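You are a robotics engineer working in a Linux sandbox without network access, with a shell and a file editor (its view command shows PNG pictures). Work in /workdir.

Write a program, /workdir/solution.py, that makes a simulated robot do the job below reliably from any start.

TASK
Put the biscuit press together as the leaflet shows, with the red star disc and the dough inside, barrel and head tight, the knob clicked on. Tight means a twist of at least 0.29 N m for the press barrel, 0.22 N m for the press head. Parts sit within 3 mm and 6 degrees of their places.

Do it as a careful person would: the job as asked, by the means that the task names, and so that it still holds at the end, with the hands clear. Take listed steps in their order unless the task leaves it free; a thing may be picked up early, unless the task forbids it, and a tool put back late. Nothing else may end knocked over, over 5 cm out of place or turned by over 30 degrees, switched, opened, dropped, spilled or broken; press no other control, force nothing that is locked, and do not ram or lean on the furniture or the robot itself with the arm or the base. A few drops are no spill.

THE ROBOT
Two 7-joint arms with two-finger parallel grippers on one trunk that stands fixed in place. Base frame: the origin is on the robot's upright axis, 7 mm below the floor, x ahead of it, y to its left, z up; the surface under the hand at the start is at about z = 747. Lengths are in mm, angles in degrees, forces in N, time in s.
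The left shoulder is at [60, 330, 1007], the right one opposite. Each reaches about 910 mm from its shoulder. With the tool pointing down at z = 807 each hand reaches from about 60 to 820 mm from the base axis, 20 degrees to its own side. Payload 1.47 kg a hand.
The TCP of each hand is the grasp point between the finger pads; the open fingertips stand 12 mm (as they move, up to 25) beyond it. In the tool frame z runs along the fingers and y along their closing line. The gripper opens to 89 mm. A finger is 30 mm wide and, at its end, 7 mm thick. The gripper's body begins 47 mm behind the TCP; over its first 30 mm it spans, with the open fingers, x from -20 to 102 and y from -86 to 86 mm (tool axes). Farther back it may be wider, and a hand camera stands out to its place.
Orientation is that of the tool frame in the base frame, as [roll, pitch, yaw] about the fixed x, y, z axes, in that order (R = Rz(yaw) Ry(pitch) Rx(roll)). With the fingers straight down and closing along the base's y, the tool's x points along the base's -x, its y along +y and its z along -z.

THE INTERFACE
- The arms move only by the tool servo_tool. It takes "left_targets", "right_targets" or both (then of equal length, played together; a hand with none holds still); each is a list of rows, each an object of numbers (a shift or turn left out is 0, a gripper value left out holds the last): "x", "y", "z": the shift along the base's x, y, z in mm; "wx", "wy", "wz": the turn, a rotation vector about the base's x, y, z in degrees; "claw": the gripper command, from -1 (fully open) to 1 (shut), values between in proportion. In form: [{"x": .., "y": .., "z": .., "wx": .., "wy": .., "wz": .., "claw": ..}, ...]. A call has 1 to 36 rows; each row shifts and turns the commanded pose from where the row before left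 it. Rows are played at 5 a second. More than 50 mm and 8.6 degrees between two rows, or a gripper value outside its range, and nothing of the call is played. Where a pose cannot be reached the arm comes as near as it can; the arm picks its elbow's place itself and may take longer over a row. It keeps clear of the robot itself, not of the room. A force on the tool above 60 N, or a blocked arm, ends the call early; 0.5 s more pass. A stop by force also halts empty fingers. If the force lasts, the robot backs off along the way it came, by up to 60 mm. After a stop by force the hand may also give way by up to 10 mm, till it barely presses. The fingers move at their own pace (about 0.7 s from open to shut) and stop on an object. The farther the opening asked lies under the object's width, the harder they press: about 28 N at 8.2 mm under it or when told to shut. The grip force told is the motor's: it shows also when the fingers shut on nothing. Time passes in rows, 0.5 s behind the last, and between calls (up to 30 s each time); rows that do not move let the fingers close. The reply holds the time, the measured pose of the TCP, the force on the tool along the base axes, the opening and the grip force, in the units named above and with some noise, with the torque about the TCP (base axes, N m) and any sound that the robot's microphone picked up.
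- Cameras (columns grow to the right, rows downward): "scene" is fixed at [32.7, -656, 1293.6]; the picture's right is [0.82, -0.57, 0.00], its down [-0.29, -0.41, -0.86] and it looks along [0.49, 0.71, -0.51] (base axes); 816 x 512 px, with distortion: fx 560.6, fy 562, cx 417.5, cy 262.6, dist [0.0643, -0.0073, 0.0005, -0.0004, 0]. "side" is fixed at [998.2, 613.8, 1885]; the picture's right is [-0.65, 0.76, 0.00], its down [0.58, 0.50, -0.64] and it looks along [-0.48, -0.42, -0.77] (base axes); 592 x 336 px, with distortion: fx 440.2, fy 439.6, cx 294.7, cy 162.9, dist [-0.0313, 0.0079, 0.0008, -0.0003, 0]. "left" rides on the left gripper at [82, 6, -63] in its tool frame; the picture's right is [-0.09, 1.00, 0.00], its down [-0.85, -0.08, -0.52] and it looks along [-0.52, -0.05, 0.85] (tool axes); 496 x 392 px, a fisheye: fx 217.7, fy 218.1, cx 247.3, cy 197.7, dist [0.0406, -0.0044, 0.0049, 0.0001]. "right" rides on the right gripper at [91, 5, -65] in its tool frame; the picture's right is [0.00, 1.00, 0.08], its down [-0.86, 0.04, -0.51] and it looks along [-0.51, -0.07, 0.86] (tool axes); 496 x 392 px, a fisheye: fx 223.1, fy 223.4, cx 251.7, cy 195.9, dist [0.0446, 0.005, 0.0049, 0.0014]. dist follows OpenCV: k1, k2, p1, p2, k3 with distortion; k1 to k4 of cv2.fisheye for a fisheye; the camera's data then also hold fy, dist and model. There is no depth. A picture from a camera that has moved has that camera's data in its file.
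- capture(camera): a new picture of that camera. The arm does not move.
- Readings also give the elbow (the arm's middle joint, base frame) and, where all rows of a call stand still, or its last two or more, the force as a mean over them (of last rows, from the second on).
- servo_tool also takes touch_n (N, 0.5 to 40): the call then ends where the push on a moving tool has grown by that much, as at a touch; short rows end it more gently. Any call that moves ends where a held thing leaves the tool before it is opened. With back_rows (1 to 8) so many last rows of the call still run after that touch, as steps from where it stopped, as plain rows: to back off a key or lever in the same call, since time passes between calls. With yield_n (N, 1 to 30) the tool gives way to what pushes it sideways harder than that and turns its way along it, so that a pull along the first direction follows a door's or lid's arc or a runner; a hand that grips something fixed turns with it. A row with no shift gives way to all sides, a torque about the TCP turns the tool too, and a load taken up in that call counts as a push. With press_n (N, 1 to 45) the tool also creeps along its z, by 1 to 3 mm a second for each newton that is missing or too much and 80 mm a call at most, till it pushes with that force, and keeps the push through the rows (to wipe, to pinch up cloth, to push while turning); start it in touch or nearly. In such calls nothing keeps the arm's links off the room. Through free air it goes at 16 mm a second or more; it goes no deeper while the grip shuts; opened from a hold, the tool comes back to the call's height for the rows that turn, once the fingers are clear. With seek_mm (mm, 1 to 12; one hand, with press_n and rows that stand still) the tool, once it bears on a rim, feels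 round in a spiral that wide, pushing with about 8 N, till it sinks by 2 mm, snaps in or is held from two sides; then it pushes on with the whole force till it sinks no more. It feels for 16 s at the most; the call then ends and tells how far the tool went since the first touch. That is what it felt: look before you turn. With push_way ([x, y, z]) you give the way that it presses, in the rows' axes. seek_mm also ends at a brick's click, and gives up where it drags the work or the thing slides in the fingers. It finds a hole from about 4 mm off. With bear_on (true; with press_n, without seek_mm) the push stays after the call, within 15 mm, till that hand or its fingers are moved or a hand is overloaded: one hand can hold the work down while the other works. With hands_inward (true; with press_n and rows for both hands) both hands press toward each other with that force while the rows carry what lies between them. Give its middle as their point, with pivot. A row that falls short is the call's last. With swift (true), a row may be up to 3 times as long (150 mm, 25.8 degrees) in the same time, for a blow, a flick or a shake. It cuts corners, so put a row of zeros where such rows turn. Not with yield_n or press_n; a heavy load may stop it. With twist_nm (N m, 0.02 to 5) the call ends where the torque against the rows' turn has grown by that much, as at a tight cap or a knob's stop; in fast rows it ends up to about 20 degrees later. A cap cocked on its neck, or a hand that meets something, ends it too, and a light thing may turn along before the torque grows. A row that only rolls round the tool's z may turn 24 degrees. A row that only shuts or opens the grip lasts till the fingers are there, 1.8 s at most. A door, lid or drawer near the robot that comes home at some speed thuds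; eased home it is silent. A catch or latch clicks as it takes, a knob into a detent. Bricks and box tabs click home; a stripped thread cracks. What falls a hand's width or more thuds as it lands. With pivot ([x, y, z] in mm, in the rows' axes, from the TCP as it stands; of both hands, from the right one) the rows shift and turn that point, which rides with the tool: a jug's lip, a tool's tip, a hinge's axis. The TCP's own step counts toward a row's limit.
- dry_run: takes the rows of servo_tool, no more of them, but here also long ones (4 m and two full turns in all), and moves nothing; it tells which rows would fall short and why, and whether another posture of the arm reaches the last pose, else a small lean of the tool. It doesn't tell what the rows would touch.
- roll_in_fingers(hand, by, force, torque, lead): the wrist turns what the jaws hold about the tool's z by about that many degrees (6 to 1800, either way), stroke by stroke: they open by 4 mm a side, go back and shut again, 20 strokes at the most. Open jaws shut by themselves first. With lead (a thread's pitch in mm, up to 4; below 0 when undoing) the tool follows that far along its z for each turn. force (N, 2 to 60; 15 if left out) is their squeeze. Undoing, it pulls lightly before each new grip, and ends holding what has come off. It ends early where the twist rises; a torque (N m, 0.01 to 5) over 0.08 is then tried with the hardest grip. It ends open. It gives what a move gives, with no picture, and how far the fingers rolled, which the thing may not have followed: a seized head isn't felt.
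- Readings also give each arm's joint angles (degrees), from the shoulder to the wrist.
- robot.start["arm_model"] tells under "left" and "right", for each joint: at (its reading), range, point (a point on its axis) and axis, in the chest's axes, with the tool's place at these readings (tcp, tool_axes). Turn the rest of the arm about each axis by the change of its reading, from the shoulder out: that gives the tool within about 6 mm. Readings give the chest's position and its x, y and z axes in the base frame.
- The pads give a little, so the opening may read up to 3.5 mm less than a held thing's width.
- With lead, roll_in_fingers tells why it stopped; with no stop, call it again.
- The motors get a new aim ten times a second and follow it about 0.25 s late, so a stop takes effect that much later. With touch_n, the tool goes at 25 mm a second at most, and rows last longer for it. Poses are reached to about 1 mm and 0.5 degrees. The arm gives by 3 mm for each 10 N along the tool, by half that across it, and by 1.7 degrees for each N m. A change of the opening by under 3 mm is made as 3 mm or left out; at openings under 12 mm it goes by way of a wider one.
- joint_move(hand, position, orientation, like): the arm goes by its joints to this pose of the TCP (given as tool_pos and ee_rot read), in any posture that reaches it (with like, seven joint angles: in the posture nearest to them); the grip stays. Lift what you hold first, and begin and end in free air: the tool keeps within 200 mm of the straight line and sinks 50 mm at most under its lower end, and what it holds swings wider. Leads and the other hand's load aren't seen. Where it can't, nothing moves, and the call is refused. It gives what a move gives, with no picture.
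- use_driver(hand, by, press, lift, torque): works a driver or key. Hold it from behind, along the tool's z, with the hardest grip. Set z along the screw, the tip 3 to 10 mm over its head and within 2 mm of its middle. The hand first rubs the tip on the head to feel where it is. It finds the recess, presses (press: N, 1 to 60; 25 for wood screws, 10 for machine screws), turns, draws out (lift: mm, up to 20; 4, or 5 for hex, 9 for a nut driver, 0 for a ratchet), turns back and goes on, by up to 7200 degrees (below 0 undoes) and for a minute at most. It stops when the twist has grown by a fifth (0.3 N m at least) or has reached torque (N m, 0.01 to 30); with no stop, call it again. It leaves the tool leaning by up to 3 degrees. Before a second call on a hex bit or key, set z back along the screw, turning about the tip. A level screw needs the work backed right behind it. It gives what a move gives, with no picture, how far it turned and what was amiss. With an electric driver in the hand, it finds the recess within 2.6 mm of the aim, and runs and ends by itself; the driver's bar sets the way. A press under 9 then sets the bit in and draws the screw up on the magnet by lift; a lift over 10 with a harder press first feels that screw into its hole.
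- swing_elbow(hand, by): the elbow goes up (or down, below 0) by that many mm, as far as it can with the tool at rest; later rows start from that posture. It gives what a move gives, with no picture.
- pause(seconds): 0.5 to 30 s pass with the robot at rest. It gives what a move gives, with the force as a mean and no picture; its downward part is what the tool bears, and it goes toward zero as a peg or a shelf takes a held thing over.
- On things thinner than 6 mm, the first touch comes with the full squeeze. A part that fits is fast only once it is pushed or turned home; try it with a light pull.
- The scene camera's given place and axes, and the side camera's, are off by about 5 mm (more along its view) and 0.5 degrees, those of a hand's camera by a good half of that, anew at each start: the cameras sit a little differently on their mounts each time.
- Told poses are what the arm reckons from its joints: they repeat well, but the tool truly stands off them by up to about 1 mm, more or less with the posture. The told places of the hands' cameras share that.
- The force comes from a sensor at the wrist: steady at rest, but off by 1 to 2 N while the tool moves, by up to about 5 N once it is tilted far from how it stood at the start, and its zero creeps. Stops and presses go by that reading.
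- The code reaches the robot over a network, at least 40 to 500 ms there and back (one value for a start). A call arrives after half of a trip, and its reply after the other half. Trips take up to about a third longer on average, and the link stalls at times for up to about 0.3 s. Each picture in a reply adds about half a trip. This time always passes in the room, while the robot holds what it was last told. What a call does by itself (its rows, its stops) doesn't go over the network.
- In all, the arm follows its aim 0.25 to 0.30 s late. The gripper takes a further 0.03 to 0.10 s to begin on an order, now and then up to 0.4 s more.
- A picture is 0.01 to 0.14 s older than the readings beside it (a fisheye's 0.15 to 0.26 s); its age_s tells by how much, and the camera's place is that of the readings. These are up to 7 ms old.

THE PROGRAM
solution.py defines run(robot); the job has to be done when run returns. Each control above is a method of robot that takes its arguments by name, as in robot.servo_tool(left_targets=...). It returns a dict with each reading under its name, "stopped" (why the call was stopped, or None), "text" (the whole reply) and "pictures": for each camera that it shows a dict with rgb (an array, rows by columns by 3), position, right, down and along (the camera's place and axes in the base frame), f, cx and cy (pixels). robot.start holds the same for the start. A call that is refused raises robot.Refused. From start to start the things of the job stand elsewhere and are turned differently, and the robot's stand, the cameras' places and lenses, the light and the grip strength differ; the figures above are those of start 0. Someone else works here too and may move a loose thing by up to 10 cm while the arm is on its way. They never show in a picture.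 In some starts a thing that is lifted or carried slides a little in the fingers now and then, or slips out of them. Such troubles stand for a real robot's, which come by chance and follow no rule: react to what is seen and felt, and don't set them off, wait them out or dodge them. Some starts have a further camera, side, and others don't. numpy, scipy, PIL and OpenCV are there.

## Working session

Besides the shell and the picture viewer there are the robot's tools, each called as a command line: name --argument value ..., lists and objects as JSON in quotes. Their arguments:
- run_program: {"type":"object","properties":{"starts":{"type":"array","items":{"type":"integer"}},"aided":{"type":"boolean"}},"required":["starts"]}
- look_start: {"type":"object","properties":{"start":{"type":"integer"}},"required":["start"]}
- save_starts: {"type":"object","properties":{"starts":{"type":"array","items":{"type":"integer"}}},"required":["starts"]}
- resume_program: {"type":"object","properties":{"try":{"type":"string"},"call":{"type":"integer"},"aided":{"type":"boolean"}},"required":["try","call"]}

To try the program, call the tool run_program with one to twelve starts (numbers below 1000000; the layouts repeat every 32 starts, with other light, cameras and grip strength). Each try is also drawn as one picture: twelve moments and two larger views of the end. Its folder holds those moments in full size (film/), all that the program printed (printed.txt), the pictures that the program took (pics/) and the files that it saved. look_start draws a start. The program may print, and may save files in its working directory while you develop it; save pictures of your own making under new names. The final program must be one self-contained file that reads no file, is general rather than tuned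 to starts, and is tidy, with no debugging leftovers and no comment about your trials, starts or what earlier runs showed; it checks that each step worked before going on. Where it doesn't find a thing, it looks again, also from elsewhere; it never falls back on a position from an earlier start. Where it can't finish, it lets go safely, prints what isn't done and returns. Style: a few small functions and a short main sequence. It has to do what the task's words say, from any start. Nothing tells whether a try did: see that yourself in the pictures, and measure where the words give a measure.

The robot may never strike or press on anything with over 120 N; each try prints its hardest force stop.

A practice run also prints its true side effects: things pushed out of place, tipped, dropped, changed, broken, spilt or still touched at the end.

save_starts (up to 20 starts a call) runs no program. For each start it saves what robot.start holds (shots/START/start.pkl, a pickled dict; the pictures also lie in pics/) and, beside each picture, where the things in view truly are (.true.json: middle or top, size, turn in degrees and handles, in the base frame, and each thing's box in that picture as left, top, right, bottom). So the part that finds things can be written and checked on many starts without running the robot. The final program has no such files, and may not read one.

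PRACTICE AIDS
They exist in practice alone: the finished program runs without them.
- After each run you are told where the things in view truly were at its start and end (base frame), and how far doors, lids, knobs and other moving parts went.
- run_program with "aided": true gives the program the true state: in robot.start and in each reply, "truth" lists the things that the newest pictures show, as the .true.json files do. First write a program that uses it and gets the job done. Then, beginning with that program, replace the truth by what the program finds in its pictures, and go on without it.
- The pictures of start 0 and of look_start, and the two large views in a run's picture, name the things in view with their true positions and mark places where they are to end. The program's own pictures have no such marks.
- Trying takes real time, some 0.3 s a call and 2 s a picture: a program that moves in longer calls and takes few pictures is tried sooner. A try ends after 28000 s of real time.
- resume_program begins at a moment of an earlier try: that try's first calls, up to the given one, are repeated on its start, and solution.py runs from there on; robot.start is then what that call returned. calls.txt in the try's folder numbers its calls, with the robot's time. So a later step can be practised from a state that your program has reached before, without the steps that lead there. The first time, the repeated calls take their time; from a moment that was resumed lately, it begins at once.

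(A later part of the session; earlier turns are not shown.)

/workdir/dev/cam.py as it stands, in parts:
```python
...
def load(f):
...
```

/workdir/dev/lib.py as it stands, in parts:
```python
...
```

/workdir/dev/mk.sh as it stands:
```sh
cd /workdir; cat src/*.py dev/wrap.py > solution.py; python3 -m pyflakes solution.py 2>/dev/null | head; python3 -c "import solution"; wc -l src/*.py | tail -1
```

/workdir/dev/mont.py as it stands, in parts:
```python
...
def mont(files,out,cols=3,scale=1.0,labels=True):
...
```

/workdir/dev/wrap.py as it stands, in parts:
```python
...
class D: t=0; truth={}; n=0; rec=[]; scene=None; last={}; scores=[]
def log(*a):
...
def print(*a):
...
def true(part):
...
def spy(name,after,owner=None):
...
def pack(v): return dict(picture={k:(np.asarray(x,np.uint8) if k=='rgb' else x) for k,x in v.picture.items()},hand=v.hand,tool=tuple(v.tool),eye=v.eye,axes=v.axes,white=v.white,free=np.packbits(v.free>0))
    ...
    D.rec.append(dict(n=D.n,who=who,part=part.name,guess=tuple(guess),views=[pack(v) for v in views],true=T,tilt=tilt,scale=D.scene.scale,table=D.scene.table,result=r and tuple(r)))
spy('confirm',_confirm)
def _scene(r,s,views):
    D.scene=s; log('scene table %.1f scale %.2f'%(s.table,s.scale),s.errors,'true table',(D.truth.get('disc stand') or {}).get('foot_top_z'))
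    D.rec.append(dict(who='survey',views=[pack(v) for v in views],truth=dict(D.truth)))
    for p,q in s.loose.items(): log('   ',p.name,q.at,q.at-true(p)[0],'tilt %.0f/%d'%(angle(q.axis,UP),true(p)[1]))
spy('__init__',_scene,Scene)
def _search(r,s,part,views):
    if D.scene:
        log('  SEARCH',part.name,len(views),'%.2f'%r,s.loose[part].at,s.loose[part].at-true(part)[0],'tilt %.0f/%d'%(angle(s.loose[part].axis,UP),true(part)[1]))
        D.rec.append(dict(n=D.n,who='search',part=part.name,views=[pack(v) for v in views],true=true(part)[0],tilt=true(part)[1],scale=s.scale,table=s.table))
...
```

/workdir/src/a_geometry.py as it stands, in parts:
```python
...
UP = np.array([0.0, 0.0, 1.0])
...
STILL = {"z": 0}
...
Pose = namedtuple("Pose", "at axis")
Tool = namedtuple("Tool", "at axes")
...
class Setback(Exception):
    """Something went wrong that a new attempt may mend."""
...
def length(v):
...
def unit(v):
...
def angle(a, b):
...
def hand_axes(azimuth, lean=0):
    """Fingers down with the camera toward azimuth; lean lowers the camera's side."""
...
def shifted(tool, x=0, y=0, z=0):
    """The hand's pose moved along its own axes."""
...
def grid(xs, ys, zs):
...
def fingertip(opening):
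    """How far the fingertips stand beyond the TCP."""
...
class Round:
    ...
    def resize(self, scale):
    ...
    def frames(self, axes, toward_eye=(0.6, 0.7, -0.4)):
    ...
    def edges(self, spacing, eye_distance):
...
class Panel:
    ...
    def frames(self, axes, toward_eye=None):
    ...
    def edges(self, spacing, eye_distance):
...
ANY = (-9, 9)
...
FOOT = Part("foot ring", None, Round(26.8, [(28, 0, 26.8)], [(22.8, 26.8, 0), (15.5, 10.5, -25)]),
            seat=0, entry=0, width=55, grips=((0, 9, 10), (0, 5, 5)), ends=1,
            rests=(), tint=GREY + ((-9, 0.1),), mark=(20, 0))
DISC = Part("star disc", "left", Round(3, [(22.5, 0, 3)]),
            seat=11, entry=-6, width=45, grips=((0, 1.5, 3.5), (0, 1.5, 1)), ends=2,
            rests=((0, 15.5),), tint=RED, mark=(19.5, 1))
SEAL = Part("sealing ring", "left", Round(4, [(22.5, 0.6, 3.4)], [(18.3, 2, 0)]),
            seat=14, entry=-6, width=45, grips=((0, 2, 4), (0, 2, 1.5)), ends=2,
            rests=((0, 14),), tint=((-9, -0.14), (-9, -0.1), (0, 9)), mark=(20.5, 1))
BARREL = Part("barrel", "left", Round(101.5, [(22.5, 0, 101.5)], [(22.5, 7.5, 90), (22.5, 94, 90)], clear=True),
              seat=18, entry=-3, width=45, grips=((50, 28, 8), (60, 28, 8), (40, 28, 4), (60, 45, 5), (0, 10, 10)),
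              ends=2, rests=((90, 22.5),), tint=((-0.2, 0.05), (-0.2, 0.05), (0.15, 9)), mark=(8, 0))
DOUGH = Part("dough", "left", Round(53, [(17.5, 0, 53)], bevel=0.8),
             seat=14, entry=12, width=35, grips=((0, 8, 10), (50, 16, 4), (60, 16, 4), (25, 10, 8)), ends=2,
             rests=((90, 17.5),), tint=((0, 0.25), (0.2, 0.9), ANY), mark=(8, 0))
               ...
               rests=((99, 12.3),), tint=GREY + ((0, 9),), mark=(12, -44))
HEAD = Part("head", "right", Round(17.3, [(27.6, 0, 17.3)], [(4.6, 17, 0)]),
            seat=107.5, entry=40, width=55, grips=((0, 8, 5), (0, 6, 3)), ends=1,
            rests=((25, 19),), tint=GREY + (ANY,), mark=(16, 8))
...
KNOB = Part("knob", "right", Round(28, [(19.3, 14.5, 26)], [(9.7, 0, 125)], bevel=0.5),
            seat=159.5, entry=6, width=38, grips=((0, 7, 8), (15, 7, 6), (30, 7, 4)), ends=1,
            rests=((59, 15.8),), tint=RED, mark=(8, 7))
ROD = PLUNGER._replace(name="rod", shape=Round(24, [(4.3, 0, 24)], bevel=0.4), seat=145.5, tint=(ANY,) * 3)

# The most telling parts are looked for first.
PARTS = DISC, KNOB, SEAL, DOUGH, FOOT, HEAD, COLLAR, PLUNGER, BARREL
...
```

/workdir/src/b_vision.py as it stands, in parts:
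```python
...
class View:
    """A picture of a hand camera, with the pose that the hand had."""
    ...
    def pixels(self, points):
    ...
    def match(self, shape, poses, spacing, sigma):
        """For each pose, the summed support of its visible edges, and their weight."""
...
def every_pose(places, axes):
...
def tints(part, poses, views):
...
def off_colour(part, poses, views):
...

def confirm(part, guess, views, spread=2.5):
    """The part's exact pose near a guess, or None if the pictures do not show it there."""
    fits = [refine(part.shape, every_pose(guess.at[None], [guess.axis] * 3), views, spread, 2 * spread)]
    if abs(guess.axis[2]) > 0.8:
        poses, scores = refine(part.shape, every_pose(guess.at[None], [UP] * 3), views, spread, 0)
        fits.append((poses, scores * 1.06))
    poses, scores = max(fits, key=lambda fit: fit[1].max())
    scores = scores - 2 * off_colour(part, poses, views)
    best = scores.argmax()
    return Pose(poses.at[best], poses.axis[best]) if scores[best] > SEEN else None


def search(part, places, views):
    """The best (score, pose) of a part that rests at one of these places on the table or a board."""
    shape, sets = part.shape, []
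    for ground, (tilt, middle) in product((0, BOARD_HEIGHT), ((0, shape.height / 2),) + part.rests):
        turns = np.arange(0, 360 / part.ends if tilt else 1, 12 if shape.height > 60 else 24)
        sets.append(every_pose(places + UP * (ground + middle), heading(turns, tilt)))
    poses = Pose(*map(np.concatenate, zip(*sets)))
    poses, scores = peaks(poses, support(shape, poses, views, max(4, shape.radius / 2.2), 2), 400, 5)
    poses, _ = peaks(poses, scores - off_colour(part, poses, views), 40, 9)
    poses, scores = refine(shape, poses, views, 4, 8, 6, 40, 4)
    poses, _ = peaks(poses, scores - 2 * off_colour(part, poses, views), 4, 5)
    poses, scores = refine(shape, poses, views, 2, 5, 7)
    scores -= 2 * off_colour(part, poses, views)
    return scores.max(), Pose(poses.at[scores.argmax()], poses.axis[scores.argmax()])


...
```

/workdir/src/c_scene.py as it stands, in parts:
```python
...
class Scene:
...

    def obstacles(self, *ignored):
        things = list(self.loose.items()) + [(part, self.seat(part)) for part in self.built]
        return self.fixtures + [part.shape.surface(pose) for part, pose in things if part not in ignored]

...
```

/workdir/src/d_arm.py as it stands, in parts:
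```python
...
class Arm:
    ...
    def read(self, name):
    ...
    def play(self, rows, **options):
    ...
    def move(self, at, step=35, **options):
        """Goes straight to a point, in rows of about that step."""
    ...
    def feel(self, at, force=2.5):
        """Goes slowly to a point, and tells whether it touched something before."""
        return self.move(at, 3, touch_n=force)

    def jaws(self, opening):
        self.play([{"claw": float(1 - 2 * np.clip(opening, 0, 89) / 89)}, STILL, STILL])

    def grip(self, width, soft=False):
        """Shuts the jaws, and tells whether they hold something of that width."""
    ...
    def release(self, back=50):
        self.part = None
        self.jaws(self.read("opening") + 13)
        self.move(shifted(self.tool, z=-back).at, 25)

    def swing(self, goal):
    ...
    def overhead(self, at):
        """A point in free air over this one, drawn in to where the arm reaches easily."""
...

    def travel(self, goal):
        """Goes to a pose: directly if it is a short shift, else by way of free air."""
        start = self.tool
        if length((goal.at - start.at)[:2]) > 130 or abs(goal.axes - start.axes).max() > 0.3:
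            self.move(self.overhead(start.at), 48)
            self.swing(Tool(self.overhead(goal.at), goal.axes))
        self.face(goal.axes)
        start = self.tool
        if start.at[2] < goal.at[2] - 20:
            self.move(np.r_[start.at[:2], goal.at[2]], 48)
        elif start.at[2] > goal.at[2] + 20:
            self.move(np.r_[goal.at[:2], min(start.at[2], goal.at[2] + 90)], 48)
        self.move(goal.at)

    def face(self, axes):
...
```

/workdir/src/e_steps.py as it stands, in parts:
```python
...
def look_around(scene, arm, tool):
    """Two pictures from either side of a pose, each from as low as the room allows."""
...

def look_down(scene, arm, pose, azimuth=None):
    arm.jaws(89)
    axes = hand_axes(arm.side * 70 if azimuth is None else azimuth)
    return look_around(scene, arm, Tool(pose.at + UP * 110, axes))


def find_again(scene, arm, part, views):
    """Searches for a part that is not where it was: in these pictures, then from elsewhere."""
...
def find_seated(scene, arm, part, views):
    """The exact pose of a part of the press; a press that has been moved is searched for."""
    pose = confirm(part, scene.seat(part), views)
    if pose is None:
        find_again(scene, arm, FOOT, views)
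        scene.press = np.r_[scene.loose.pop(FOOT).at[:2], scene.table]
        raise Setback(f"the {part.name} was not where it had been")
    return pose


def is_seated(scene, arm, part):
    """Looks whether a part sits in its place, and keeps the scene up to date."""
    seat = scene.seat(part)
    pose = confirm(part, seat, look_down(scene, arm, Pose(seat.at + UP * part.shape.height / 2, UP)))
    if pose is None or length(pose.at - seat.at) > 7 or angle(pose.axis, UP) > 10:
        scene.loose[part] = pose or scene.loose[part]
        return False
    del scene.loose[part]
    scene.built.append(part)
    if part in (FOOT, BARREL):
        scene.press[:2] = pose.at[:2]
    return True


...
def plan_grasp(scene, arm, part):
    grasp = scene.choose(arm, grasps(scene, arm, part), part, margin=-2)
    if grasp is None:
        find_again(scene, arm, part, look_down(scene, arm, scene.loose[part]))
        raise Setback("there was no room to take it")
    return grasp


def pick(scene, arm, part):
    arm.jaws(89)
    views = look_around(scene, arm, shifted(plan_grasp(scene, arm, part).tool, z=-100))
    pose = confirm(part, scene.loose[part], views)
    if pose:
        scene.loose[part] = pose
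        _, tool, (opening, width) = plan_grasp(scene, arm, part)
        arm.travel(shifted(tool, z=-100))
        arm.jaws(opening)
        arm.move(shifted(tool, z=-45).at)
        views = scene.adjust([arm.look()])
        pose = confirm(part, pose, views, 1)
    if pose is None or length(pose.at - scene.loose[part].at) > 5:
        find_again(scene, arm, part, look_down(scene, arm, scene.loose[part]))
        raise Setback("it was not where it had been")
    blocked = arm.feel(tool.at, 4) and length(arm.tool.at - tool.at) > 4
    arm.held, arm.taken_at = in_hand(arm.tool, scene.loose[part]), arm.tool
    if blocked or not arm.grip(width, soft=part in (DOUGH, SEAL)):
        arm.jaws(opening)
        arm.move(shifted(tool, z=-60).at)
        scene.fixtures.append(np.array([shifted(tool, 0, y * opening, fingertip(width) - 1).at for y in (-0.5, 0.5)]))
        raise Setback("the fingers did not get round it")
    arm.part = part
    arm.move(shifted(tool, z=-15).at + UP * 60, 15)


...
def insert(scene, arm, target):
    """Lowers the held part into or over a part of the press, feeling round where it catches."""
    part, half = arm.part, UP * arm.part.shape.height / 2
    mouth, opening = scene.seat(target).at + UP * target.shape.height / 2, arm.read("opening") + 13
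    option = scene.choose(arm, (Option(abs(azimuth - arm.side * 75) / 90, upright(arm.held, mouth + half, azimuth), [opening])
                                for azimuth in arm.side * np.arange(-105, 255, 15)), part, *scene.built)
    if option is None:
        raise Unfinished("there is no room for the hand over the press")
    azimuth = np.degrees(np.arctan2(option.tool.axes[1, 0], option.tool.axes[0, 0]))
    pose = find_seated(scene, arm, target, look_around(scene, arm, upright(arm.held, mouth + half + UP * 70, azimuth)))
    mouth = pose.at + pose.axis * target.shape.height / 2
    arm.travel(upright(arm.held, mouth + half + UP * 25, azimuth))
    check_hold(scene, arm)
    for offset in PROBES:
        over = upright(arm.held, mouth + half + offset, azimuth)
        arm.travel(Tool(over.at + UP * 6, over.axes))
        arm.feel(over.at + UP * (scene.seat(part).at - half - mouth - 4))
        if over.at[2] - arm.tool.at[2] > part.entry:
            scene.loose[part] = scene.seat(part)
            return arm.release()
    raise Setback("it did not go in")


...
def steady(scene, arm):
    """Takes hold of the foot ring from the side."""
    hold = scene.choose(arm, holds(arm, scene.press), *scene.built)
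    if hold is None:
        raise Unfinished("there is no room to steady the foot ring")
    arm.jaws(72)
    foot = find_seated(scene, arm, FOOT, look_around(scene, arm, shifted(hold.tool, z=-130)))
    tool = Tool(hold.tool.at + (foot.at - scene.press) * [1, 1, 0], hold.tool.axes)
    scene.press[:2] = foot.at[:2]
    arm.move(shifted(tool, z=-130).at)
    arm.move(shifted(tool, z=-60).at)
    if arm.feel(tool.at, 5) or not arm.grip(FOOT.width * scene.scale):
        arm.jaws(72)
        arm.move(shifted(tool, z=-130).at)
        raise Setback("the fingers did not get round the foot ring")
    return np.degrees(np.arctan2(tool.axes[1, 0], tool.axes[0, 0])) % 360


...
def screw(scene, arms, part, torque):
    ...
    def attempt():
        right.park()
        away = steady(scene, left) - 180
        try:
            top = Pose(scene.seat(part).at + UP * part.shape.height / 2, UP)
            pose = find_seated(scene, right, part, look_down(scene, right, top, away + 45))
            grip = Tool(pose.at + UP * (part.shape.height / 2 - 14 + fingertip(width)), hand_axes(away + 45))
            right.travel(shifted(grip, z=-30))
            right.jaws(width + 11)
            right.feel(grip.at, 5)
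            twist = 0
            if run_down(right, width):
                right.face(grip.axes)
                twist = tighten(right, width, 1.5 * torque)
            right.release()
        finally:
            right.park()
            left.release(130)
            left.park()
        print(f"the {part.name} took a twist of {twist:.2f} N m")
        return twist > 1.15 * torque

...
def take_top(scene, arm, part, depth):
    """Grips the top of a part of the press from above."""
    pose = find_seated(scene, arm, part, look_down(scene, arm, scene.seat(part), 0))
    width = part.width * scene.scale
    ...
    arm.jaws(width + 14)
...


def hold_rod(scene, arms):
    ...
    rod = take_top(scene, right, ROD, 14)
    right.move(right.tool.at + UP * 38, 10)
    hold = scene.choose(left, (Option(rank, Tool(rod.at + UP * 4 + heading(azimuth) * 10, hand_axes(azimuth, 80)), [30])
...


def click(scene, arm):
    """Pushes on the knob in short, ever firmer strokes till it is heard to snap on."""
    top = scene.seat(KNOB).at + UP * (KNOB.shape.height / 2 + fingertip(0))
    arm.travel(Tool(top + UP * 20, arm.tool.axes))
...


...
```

```bash
cd /workdir && export OMP_NUM_THREADS=1 && cat >> dev/lib.py <<'E'
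from mont import mont
BY={p.name:p for p in PARTS+(ROD,)}
def unpack(d):
    v=View.__new__(View); v.picture=d['picture']; v.hand=d['hand']; v.tool=Tool(*d['tool']); v.eye=d['eye']; v.axes=d['axes']; v.white=d['white']; v.rgb=v.picture['rgb'].astype(np.float32)
    v.free=np.unpackbits(d['free'])[:v.rgb.shape[0]*v.rgb.shape[1]].reshape(v.rgb.shape[:2]).astype(np.float32); v.fields={}
    return v
def recs(pattern,who=None,part=None):
    for f in sorted(glob.glob('/workdir/runs/%s/rec.pkl'%pattern)):
        for r in pickle.load(open(f,'rb')):
            if (who is None or r['who'] in who) and (part is None or r.get('part') in part):
                r['run']=f.split('/')[-2]; r['V']=[unpack(v) for v in r['views']]
                for p in BY.values(): p.shape.resize(r.get('scale',1))
                yield r
def zoom(v,o,size,n=300,shape=None,pose=None):
    d=unit(np.array(o)-v.eye); ex=unit(np.cross(v.axes[1],d)); ey=np.cross(d,ex)
    a,b=np.meshgrid(*[(np.arange(n)-n/2+.5)*size/n]*2)
    im=cv2.remap(v.rgb,*v.pixels(o+a[...,None]*ex+b[...,None]*ey),cv2.INTER_CUBIC)
    im=np.clip(255*(np.clip(im,0,255)/255)**.75,0,255).astype(np.uint8)[:,:,::-1].copy()
    if shape:
        F=shape.frames(pose.axis,v.eye-pose.at); eye=F@(v.eye-pose.at); E=shape.edges(3,length(eye[:2])+1)
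        at,al,f,s=E.transpose(1,0,2); seen=((eye-at)*f).sum(1)>=0; seen|=((eye-at)*s).sum(1)>=0
        P=pose.at+at[seen]@F-v.eye; P=P/(P@d)[:,None]*length(o-v.eye)
        for x,y in zip(P@ex,P@ey): cv2.circle(im,(int((x/size+.5)*n),int((y/size+.5)*n)),1,(0,255,0),-1)
    return im
E
cat > dev/show.py <<'E'
from lib import *
ims=[]
for a in sys.argv[1:]:
    run,ns=a.split(':'); ns=[int(x) for x in ns.split(',')]
    for r in recs(run):
        if r.get('n') in ns and 'guess' in r:
            p=BY[r['part']]; pose=Pose(*(r['result'] or r['guess']))
            for v in r['V']:
                ims.append(zoom(v,pose.at,max(p.shape.height*1.4,p.shape.radius*3.5,50),300,p.shape,pose)); cv2.putText(ims[-1],'%s %d %s'%(r['run'][4:],r['n'],r['who']),(3,12),0,.45,(0,255,255),1)
mont(ims,'/workdir/v/s.png',min(5,len(ims)))
E
cat > dev/t6.py <<'E'
from lib import *
for r in recs('025_start12',['survey']):
    V=[v for v in r['V'] if v.hand=='right']
    s,p=search(HEAD,grid(np.arange(230,330,6),np.arange(-270,-150,6),[736]),V); print(s,p)
    print([np.round(v.match(HEAD.shape,Pose(p.at[None],p.axis[None]),2,0),1).ravel() for v in V])
    mont([zoom(v,p.at,100,200,HEAD.shape,p) for v in V],'v/t.png',8)
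    s,p=search(HEAD,grid(np.arange(430,530,6),np.arange(-470,-350,6),[736]),V); print(s,p)
    print([np.round(v.match(HEAD.shape,Pose(p.at[None],p.axis[None]),2,0),1).ravel() for v in V])
    mont([zoom(v,p.at,100,200,HEAD.shape,p) for v in V],'v/u.png',8)
E
python3 dev/t6.py; python3 dev/show.py 025_start12:77,85,97,101,114 025_start32:73,127,140,123,67; python3 -c "
import cv2,numpy as np
a=[cv2.imread('v/%s.png'%x) for x in 'stu']; a=[cv2.resize(i,(1500,i.shape[0]*1500//i.shape[1])) for i in a]; cv2.imwrite('v/s.png',np.vstack(a))"
```

```text
0.618615977482362 Pose(at=array([ 283. , -214. ,  754.5]), axis=array([-0.8,  0. ,  0.6]))
[array([ 8. , 10.7], dtype=float32), array([27.5, 20.1], dtype=float32), array([ 1.8, 14.3], dtype=float32), array([23.5, 17.8], dtype=float32), array([13.4, 20.4], dtype=float32), array([0., 0.], dtype=float32), array([-0.,  0.], dtype=float32), array([ 3.9, 13.9], dtype=float32)]
0.606601221250597 Pose(at=array([ 468.7, -416.5,  743.8]), axis=array([0.1, 0.1, 1. ]))
[array([18.4, 28.3], dtype=float32), array([0., 0.], dtype=float32), array([17.8, 24.3], dtype=float32), array([13.2, 17.8], dtype=float32), array([21.8, 27.2], dtype=float32), array([16.2, 23.8], dtype=float32), array([17.9, 14.2], dtype=float32), array([20.5, 24.1], dtype=float32)]
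```

View /workdir/v/s.png

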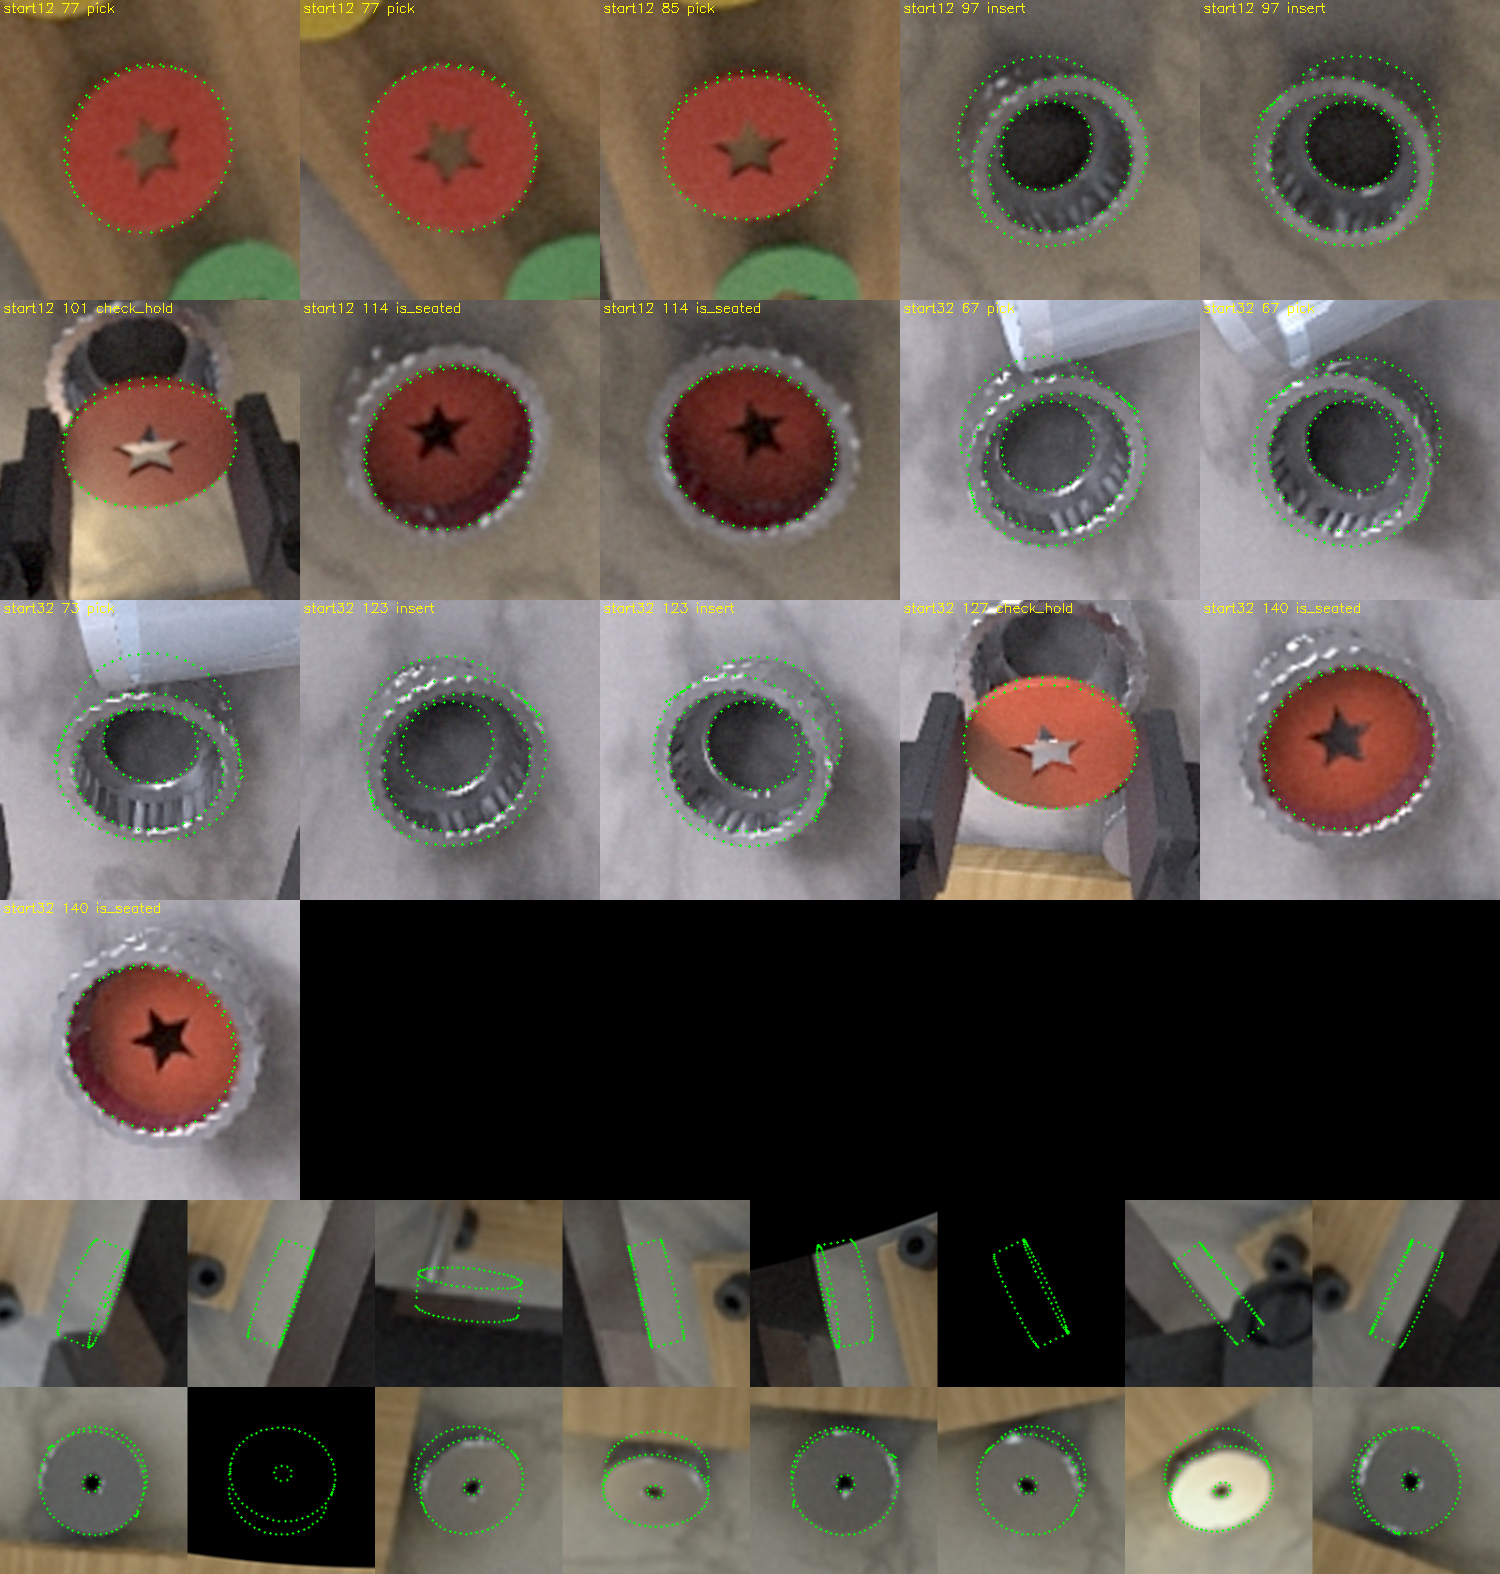

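```bash
cd /workdir && cat > dev/ed.py <<'E'
import glob
def rep(a,b,files=None):
    hits=[f for f in (files or sorted(glob.glob('/workdir/src/*.py'))) if a in open(f).read()]
    assert len(hits)==1 and open(hits[0]).read().count(a)==1,(hits,a)
    s=open(hits[0]).read(); open(hits[0],'w').write(s.replace(a,b))
def redef(name,new):
    import re
    for f in sorted(glob.glob('/workdir/src/*.py')):
        s=open(f).read(); ind=len(new)-len(new.lstrip(' ')) if new else None
        m=re.search(r'^( %s)def %s\(.*\n(?:(?:\1 +.*)?\n)*'%('{%d}'%ind if new else '*',name),s,re.M)
        if m:
            old=m.group(0); tail=old[len(old.rstrip('\n')):]
            open(f,'w').write(s[:m.start()]+(new.rstrip('\n')+tail if new else '')+s[m.end():]); return
    assert 0,name
E
cd dev && python3 - <<'E'
from ed import *
rep('''    scores -= 2 * off_colour(part, poses, views)
    return scores.max()''','''    scores -= 2 * off_colour(part, poses, views) + off_balance(part, poses)
    return scores.max()''')
rep('''scores - 2 * off_colour(part, poses, views), 4, 5)''','''scores - 2 * off_colour(part, poses, views) - off_balance(part, poses), 4, 5)''')
rep('''def confirm(''','''def off_balance(part, poses):
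    """A penalty for tilts at which the part cannot rest."""
    tilts = angle(poses.axis, UP)[:, None] - ([0] + [tilt for tilt, _ in part.rests])
    return np.maximum(abs(tilts).min(1) - 13, 0) / 40


def confirm(''')
rep('[(4.6, 17, 0)])','[(4.6, 17, 0)] * 3)')
redef('move','''    def move(self, *points, step=48, **options):
        """Goes straight from point to point, in rows no longer than step."""
        rows = []
        for way in np.diff([self.tool.at, *points], axis=0):
            count = int(length(way) / step) + 1
            rows += [dict(zip("xyz", map(float, way / count)))] * count + [STILL]
        stopped = any(self.play(rows[start:start + 36], **options) for start in range(0, len(rows), 36))
        if stopped and not options:
            raise Setback("the hand met something on its way")
        return stopped
''')
rep('self.move(at, 3, touch_n=force)','self.move(at, step=3, touch_n=force)')
rep('z=-back).at, 25)','z=-back).at, step=25)')
rep('UP * 60, 15)','UP * 60, step=15)')
rep('UP * 38, 10)','UP * 38, step=10)')
redef('travel','''    def travel(self, goal):
        """Goes to a pose from above: directly if it is a short shift, else by way of free air."""
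        start = self.tool
        if length((goal.at - start.at)[:2]) > 130 or abs(goal.axes - start.axes).max() > 0.3:
            self.move(self.overhead(start.at))
            self.swing(Tool(self.overhead(goal.at), goal.axes))
        self.face(goal.axes)
        drop = self.tool.at[2] - goal.at[2]
        self.move(self.tool.at - UP * drop if drop < 0 else goal.at + UP * min(drop, 90), goal.at)
''')
redef('jaws','''    def jaws(self, opening):
        if opening < 89 or self.read("opening") < 88:
            self.play([{"claw": float(1 - 2 * np.clip(opening, 0, 89) / 89)}, STILL, STILL])
''')
redef('look_down','''def look_down(scene, arm, point, azimuth=None, back=0):
    """Two pictures of a point from above; back draws the camera over it."""
    arm.jaws(89)
    tool = Tool(point + UP * 110, hand_axes(arm.side * 75 if azimuth is None else azimuth))
    return look_around(scene, arm, shifted(tool, x=-back))
''')
redef('is_seated','''def lies_flat(scene, arm):
    """Presses lightly in the foot ring, and tells whether the fingertips got down to the disc's place."""
    level = scene.top(DISC) + UP * fingertip(0)
    arm.travel(Tool(level + UP * 30, arm.tool.axes))
    arm.jaws(0)
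    arm.feel(level - UP * 4, 4)
    reached = arm.tool.at[2] - level[2]
    arm.move(level + UP * 70)
    return reached < 4


def is_seated(scene, arm, part):
    """Checks that a part sits in its place: by its outline or, if it lies inside, by its colour."""
    seat, inside = scene.seat(part), part in (DISC, SEAL, DOUGH)
    if part in (DISC, SEAL) and not lies_flat(scene, arm):
        return False
    views = look_down(scene, arm, scene.top(part), back=60 * inside)
    pose = seat if inside else confirm(part, seat, views)
    if pose is None or inside and off_colour(part, every_pose([seat.at], [UP]), views)[0] > 0.15:
        return False
    scene.loose[part] = pose
    if length(pose.at - seat.at) > 9 or angle(pose.axis, UP) > 10:
        return False
    del scene.loose[part]
    scene.built.append(part)
    if part in (FOOT, BARREL):
        scene.press[:2] = pose.at[:2]
    return True
''')
rep('''    def obstacles(''','''    def top(self, part):
        return self.seat(part).at + UP * part.shape.height / 2

    def obstacles(''')
s=open('/workdir/src/e_steps.py').read()
s=s.replace('look_down(scene, arm, scene.loose[part])','look_down(scene, arm, scene.loose[part].at)')
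s=s.replace('scene.seat(target).at + UP * target.shape.height / 2','scene.top(target)')
s=s.replace('''            top = Pose(scene.seat(part).at + UP * part.shape.height / 2, UP)
''','').replace('right, top, away','right, scene.top(part), away')
s=s.replace('look_down(scene, arm, scene.seat(part), 0)','look_down(scene, arm, scene.top(part), 0)')
s=s.replace('scene.seat(KNOB).at + UP * (KNOB.shape.height / 2 + fingertip(0))','scene.top(KNOB) + UP * fingertip(0)')
s=s.replace('''        raise Setback(f"the {part.name} was not where it had been")
''','''        raise Setback(f"the {part.name} was not where it had been")
    scene.press[:2] = pose.at[:2]
''')
s=s.replace('''    foot = find_seated(scene, arm, FOOT, look_around(scene, arm, shifted(hold.tool, z=-130)))
    tool = Tool(hold.tool.at + (foot.at - scene.press) * [1, 1, 0], hold.tool.axes)
    scene.press[:2] = foot.at[:2]
''','''    offset = hold.tool.at - scene.press
    find_seated(scene, arm, FOOT, look_around(scene, arm, shifted(hold.tool, z=-130)))
    tool = Tool(scene.press + offset, hold.tool.axes)
''')
open('/workdir/src/e_steps.py','w').write(s)
rep('''spy('confirm',_confirm)
''','''spy('confirm',_confirm)
def _oc(r,part,poses,views):
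    if sys._getframe(2).f_code.co_name=='is_seated':
        log('  colour',part.name,'oc %.2f'%r[0],(tints(part,poses,views)[0]*100).round(),'err',poses.at[0]-true(part)[0],true(part)[1])
        D.rec.append(dict(n=D.n,who='colour',part=part.name,guess=(poses.at[0],UP),views=[pack(v) for v in views],true=true(part)[0],tilt=true(part)[1],scale=D.scene.scale,table=D.scene.table,result=None))
        if LENIENT: r[0]=0
LENIENT=True
spy('off_colour',_oc)
''',['/workdir/dev/wrap.py'])
E
sh mk.sh
```

```text
 1106 total
```

run_program --starts '[12,32]' --aided true

```text
start 12: the program ran to its end; ended at 558 s after 336 calls; force stops 0; side effects: press seal is still touched; picture: runs/026_start12/film.png
truly, at the start (base frame, mm): press foot ring middle [507.0, -23.0, 750.0], turned 30.0 degrees; star disc middle [381.0, 294.0, 767.0], turned -107.0 degrees; sealing ring middle [472.0, 253.0, 765.0], turned 129.0 degrees; dough log middle [584.0, 435.0, 763.0], turned 63.0 degrees; plunger middle [395.0, -222.0, 802.0], turned 28.0 degrees; stop collar middle [334.0, -210.0, 759.0], turned 89.0 degrees; press barrel middle [592.0, 322.0, 774.0], turned -97.0 degrees; press head middle [468.0, -416.0, 745.0], turned 63.0 degrees; plunger knob middle [345.0, -410.0, 750.0], turned -37.0 degrees; diamond disc middle [390.0, 237.0, 767.0], turned -83.0 degrees; disc stand middle [471.0, 307.0, 751.0], turned -83.0 degrees; flower disc middle [375.0, 355.0, 767.0], turned -83.0 degrees; plunger stand middle [432.0, -288.0, 749.0], turned -91.0 degrees; biscuit press leaflet middle [765.0, -132.0, 869.0], turned -82.0 degrees
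truly, at the end (base frame, mm): press foot ring middle [508.0, -24.0, 750.0], turned 30.0 degrees; star disc middle [508.0, -23.0, 749.0], turned -122.0 degrees; sealing ring middle [624.0, 283.0, 1047.0], turned 127.0 degrees; dough log middle [584.0, 435.0, 763.0], turned 63.0 degrees; plunger middle [395.0, -222.0, 802.0], turned 28.0 degrees; stop collar middle [334.0, -210.0, 759.0], turned 89.0 degrees; press barrel middle [592.0, 322.0, 774.0], turned -97.0 degrees; press head middle [468.0, -416.0, 745.0], turned 63.0 degrees; plunger knob middle [345.0, -410.0, 750.0], turned -37.0 degrees; plunger stand middle [432.0, -288.0, 749.0], turned -91.0 degrees; disc stand middle [471.0, 307.0, 751.0], turned -83.0 degrees; diamond disc middle [390.0, 237.0, 767.0], turned -83.0 degrees; flower disc middle [375.0, 355.0, 767.0], turned -83.0 degrees
fitting the sealing ring: the foot ring was not where it had been; trying again
fitting the sealing ring: the foot ring was not where it had been; trying again
fitting the sealing ring: the foot ring was not where it had been; trying again
fitting the sealing ring: the foot ring was not where it had been; trying again
fitting the sealing ring: the foot ring was not where it had been; trying again
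fitting the sealing ring: the foot ring was not where it had been; trying again
CRASH ^^^
  File "solution.py", line 899, in fit
    persist(f"fitting the {part.name}", attempt)
    ~~~~~~~^^^^^^^^^^^^^^^^^^^^^^^^^^^^^^^^^^^^^
  File "solution.py", line 886, in persist
    raise Unfinished(f"{name} failed {tries} times")
<run_path>.Unfinished: fitting the sealing ring failed 6 times

start 32: the program ran to its end; ended at 290 s after 184 calls; force stops 0; side effects: press seal is still touched; picture: runs/026_start32/film.png
truly, at the start (base frame, mm): press foot ring middle [552.0, 162.0, 760.0], turned 147.0 degrees; star disc middle [404.0, 450.0, 777.0], turned 91.0 degrees; sealing ring middle [473.0, 385.0, 776.0], turned 90.0 degrees; dough log middle [297.0, 336.0, 764.0], turned 128.0 degrees; plunger middle [422.0, -217.0, 813.0], turned 36.0 degrees; stop collar middle [537.0, -320.0, 770.0], turned -61.0 degrees; press barrel middle [585.0, 225.0, 769.0], turned -77.0 degrees; press head middle [454.0, -103.0, 755.0], turned -13.0 degrees; plunger knob middle [362.0, -323.0, 761.0], turned 165.0 degrees; diamond disc middle [391.0, 392.0, 777.0], turned -105.0 degrees; disc stand middle [492.0, 427.0, 761.0], turned -105.0 degrees; flower disc middle [423.0, 508.0, 777.0], turned -105.0 degrees; plunger stand middle [436.0, -228.0, 759.0], turned -106.0 degrees; biscuit press leaflet middle [753.0, -5.0, 879.0], turned -91.0 degrees
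truly, at the end (base frame, mm): press foot ring middle [427.0, 2.0, 760.0], turned 132.0 degrees; star disc middle [426.0, 2.0, 760.0], turned 110.0 degrees; sealing ring middle [626.0, 280.0, 1047.0], turned 119.0 degrees; dough log middle [297.0, 336.0, 764.0], turned 128.0 degrees; plunger middle [422.0, -217.0, 813.0], turned 36.0 degrees; stop collar middle [537.0, -320.0, 770.0], turned -61.0 degrees; press barrel middle [585.0, 225.0, 769.0], turned -77.0 degrees; press head middle [454.0, -103.0, 755.0], turned -13.0 degrees; plunger knob middle [362.0, -323.0, 761.0], turned 165.0 degrees; plunger stand middle [436.0, -228.0, 759.0], turned -106.0 degrees; disc stand middle [492.0, 427.0, 761.0], turned -105.0 degrees; diamond disc middle [391.0, 392.0, 777.0], turned -105.0 degrees; biscuit press leaflet middle [753.0, -5.0, 879.0], turned -91.0 degrees; flower disc middle [423.0, 508.0, 777.0], turned -105.0 degrees
fitting the sealing ring: the foot ring was not where it had been; trying again
CRASH ttempt
    (insert if target else set_down)(scene, arm, target)
    ~~~~~~~~~~~~~~~~~~~~~~~~~~~~~~~~^^^^^^^^^^^^^^^^^^^^
  File "solution.py", line 853, in insert
    raise Unfinished("there is no room for the hand over the press")
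<run_path>.Unfinished: there is no room for the hand over the press
```

```bash
cd /workdir && sed -n 11,36p runs/026_start12/log.txt | cut -c1-200; cd dev && python3 - <<'E'
from ed import *
rep('''    scores = scores - 2 * off_colour(part, poses, views)
    best = scores.argmax()''','''    best = scores.argmax()''')
rep('''seat=145.5, tint=(ANY,) * 3)
''','''seat=145.5)
PRESS = FOOT._replace(name="press", tint=(ANY,) * 3)
''')
rep('''        find_again(scene, arm, FOOT, views)
        scene.press = np.r_[scene.loose.pop(FOOT).at[:2], scene.table]
''','''        find_again(scene, arm, PRESS, views)
        scene.press[:2] = scene.loose.pop(PRESS).at[:2]
''')
E
sh mk.sh
```

```text
  57  89   choose is_workable cost 0.9 [503.3 -13.2 775.1] x [-0.2  0.7 -0.7] z [ 0.2 -0.7 -0.7] [72] gaps [11.1 30.  30. ]
  65 130   see is_seated foot ring s 0.83 oc 0.00 d [ 0.5 -0.2  0.3] err [ 0.6 -0.8  0.5] tilt 0/0
  65 130   choose plan_grasp cost 0.7 [379.6 291.9 787. ] x [0.4 0.9 0.1] z [ 0.1  0.  -1. ] [60.1 44.1] gaps [ 8.6  8.9 13.5]
  73 143   see pick star disc s 0.95 oc 0.00 d [ 0.6 -0.5  0.2] err [ 0.3 -1.8  0.2] tilt 0/0
  73 143   choose plan_grasp cost -0.2 [381.3 292.2 787.3] x [0. 1. 0.] z [ 0.  0. -1.] [60.1 44.1] gaps [11.5 17.7 20. ]
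  80 154   see pick star disc s 0.85 oc 0.00 d [ 0.6 -0.8 -1.1] err [ 0.9 -2.6 -1. ] tilt 0/0
  81 158   feel False short [ 0.8  0.2 -0.3]
  82 160   grip True 44.1 43.7 28.1
  83 162   choose insert cost 0.0 [508.5 -23.9 784.7] x [0.3 1.  0. ] z [ 0.  0. -1.] [56.7] gaps [25.8 30.  30. ]
  91 174   see insert foot ring s 0.85 oc 0.00 d [-0.1  0.2  0.5] err [ 0.5 -0.6  0.7] tilt 0/0
  94 177   see check_hold star disc s 0.73 oc 0.00 d [ 1.8 -0.5  0.1] err [ 0.6 -1.6  0.2] tilt 0/1
  96 181      servo left [507.7, -23.6, 787.5] F [-0.8, -0.4, 0.8] Mz -0.01 stopped in row 4 (left hand): the force on the tool changed  
  96 181   feel True short [ 0.1 -0.1 22.3] held err [-0.4 -1.8  0.7] 1
 101 190      servo left [508.0, -23.7, 775.6] F [-0.5, -0.6, 0.2] Mz -0.01 stopped in row 13 (left hand): the force on the tool changed 
 101 190   feel True short [ 0.5 -0.1  4.3]
 109 201   colour star disc oc 0.00 [  99.    4. -131.] err [-0.5 -0.6  0.4] 0
 109 201   choose plan_grasp cost 0.1 [472.7 251.3 785.2] x [0.2 1.  0. ] z [-0.  0. -1.] [60.1 44.1] gaps [ 9.1 12.9 15.3]
 117 212   see pick sealing ring s 1.03 oc 0.00 d [ 0.6 -0.4  1.5] err [ 1.1 -2.   2.1] tilt 0/0
 117 212   choose plan_grasp cost -0.1 [473.1 251.  786.6] x [0. 1. 0.] z [ 0.  0. -1.] [60.1 44.1] gaps [10.9 17.7 20.1]
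 123 220   see pick sealing ring s 0.92 oc 0.00 d [0.2 0.3 0. ] err [ 1.3 -1.8  2.1] tilt 0/0
 124 224   feel False short [-0.2 -0.1 -0.3]
 125 226   grip True 44.1 43.7 18.6
 126 228   choose insert cost 0.0 [507.4 -23.7 784.6] x [ 0.3  1.  -0. ] z [-0. -0. -1.] [56.7] gaps [25.8 30.  30. ]
 134 238   UNSEEN insert foot ring s 0.50 oc 0.70 d [0. 0. 0.] err [-0.5  0.4  0.2] tilt 0/0
 134 238   SEARCH foot ring 2 0.27 [ 259.5 -160.1  764.8] [-248.5 -136.1   14.8] tilt 11/0
 161 279   SEARCH foot ring 10 0.27 [ 264.6 -156.4  767.5] [-243.4 -132.4   17.5] tilt 11/0
 1106 total
```

run_program --starts '[12,32]' --aided true

```text
start 12: the program ran to its end; ended at 527 s after 307 calls; force stops 0; side effects: none; picture: runs/027_start12/film.png
truly, at the start (base frame, mm): press foot ring middle [507.0, -23.0, 750.0], turned 30.0 degrees; star disc middle [381.0, 294.0, 767.0], turned -107.0 degrees; sealing ring middle [472.0, 253.0, 765.0], turned 129.0 degrees; dough log middle [584.0, 435.0, 763.0], turned 63.0 degrees; plunger middle [395.0, -222.0, 802.0], turned 28.0 degrees; stop collar middle [334.0, -210.0, 759.0], turned 89.0 degrees; press barrel middle [592.0, 322.0, 774.0], turned -97.0 degrees; press head middle [468.0, -416.0, 745.0], turned 63.0 degrees; plunger knob middle [345.0, -410.0, 750.0], turned -37.0 degrees; diamond disc middle [390.0, 237.0, 767.0], turned -83.0 degrees; disc stand middle [471.0, 307.0, 751.0], turned -83.0 degrees; flower disc middle [375.0, 355.0, 767.0], turned -83.0 degrees; plunger stand middle [432.0, -288.0, 749.0], turned -91.0 degrees; biscuit press leaflet middle [765.0, -132.0, 869.0], turned -82.0 degrees
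truly, at the end (base frame, mm): press foot ring middle [508.0, -25.0, 750.0], turned 30.0 degrees; star disc middle [507.0, -25.0, 749.0], turned -123.0 degrees; sealing ring middle [507.0, -25.0, 753.0], turned 112.0 degrees; dough log middle [584.0, 435.0, 763.0], turned 63.0 degrees; plunger middle [395.0, -222.0, 802.0], turned 28.0 degrees; stop collar middle [334.0, -210.0, 759.0], turned 89.0 degrees; press barrel middle [508.0, -25.0, 811.0], turned 63.0 degrees; press head middle [468.0, -416.0, 745.0], turned 63.0 degrees; plunger knob middle [345.0, -410.0, 750.0], turned -37.0 degrees; flower disc middle [375.0, 355.0, 767.0], turned -83.0 degrees; diamond disc middle [390.0, 237.0, 767.0], turned -83.0 degrees; plunger stand middle [432.0, -288.0, 749.0], turned -91.0 degrees; disc stand middle [471.0, 307.0, 751.0], turned -83.0 degrees
the barrel took a twist of 0.00 N m
the barrel took a twist of 0.00 N m
the barrel took a twist of 0.00 N m
CRASH solution.py", line 1005, in screw
    persist(f"tightening the {part.name}", attempt, 3)
    ~~~~~~~^^^^^^^^^^^^^^^^^^^^^^^^^^^^^^^^^^^^^^^^^^^
  File "solution.py", line 886, in persist
    raise Unfinished(f"{name} failed {tries} times")
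<run_path>.Unfinished: tightening the barrel failed 3 times

start 32: the program ran to its end; ended at 300 s after 191 calls; force stops 0; side effects: press barrel is still touched; picture: runs/027_start32/film.png
truly, at the start (base frame, mm): press foot ring middle [552.0, 162.0, 760.0], turned 147.0 degrees; star disc middle [404.0, 450.0, 777.0], turned 91.0 degrees; sealing ring middle [473.0, 385.0, 776.0], turned 90.0 degrees; dough log middle [297.0, 336.0, 764.0], turned 128.0 degrees; plunger middle [422.0, -217.0, 813.0], turned 36.0 degrees; stop collar middle [537.0, -320.0, 770.0], turned -61.0 degrees; press barrel middle [585.0, 225.0, 769.0], turned -77.0 degrees; press head middle [454.0, -103.0, 755.0], turned -13.0 degrees; plunger knob middle [362.0, -323.0, 761.0], turned 165.0 degrees; diamond disc middle [391.0, 392.0, 777.0], turned -105.0 degrees; disc stand middle [492.0, 427.0, 761.0], turned -105.0 degrees; flower disc middle [423.0, 508.0, 777.0], turned -105.0 degrees; plunger stand middle [436.0, -228.0, 759.0], turned -106.0 degrees; biscuit press leaflet middle [753.0, -5.0, 879.0], turned -91.0 degrees
truly, at the end (base frame, mm): press foot ring middle [425.0, 0.0, 760.0], turned 132.0 degrees; star disc middle [426.0, -1.0, 760.0], turned 107.0 degrees; sealing ring middle [426.0, -1.0, 763.0], turned 107.0 degrees; dough log middle [297.0, 336.0, 764.0], turned 128.0 degrees; plunger middle [422.0, -217.0, 813.0], turned 36.0 degrees; stop collar middle [537.0, -320.0, 770.0], turned -61.0 degrees; press barrel middle [575.0, 223.0, 841.0], turned -77.0 degrees; press head middle [454.0, -103.0, 755.0], turned -13.0 degrees; plunger knob middle [362.0, -323.0, 761.0], turned 165.0 degrees; disc stand middle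 [492.0, 427.0, 761.0], turned -105.0 degrees; diamond disc middle [391.0, 392.0, 777.0], turned -105.0 degrees; biscuit press leaflet middle [753.0, -5.0, 879.0], turned -91.0 degrees; flower disc middle [423.0, 508.0, 777.0], turned -105.0 degrees; plunger stand middle [436.0, -228.0, 759.0], turned -106.0 degrees
CRASH ttempt
    (insert if target else set_down)(scene, arm, target)
    ~~~~~~~~~~~~~~~~~~~~~~~~~~~~~~~~^^^^^^^^^^^^^^^^^^^^
  File "solution.py", line 853, in insert
    raise Unfinished("there is no room for the hand over the press")
<run_path>.Unfinished: there is no room for the hand over the press
```

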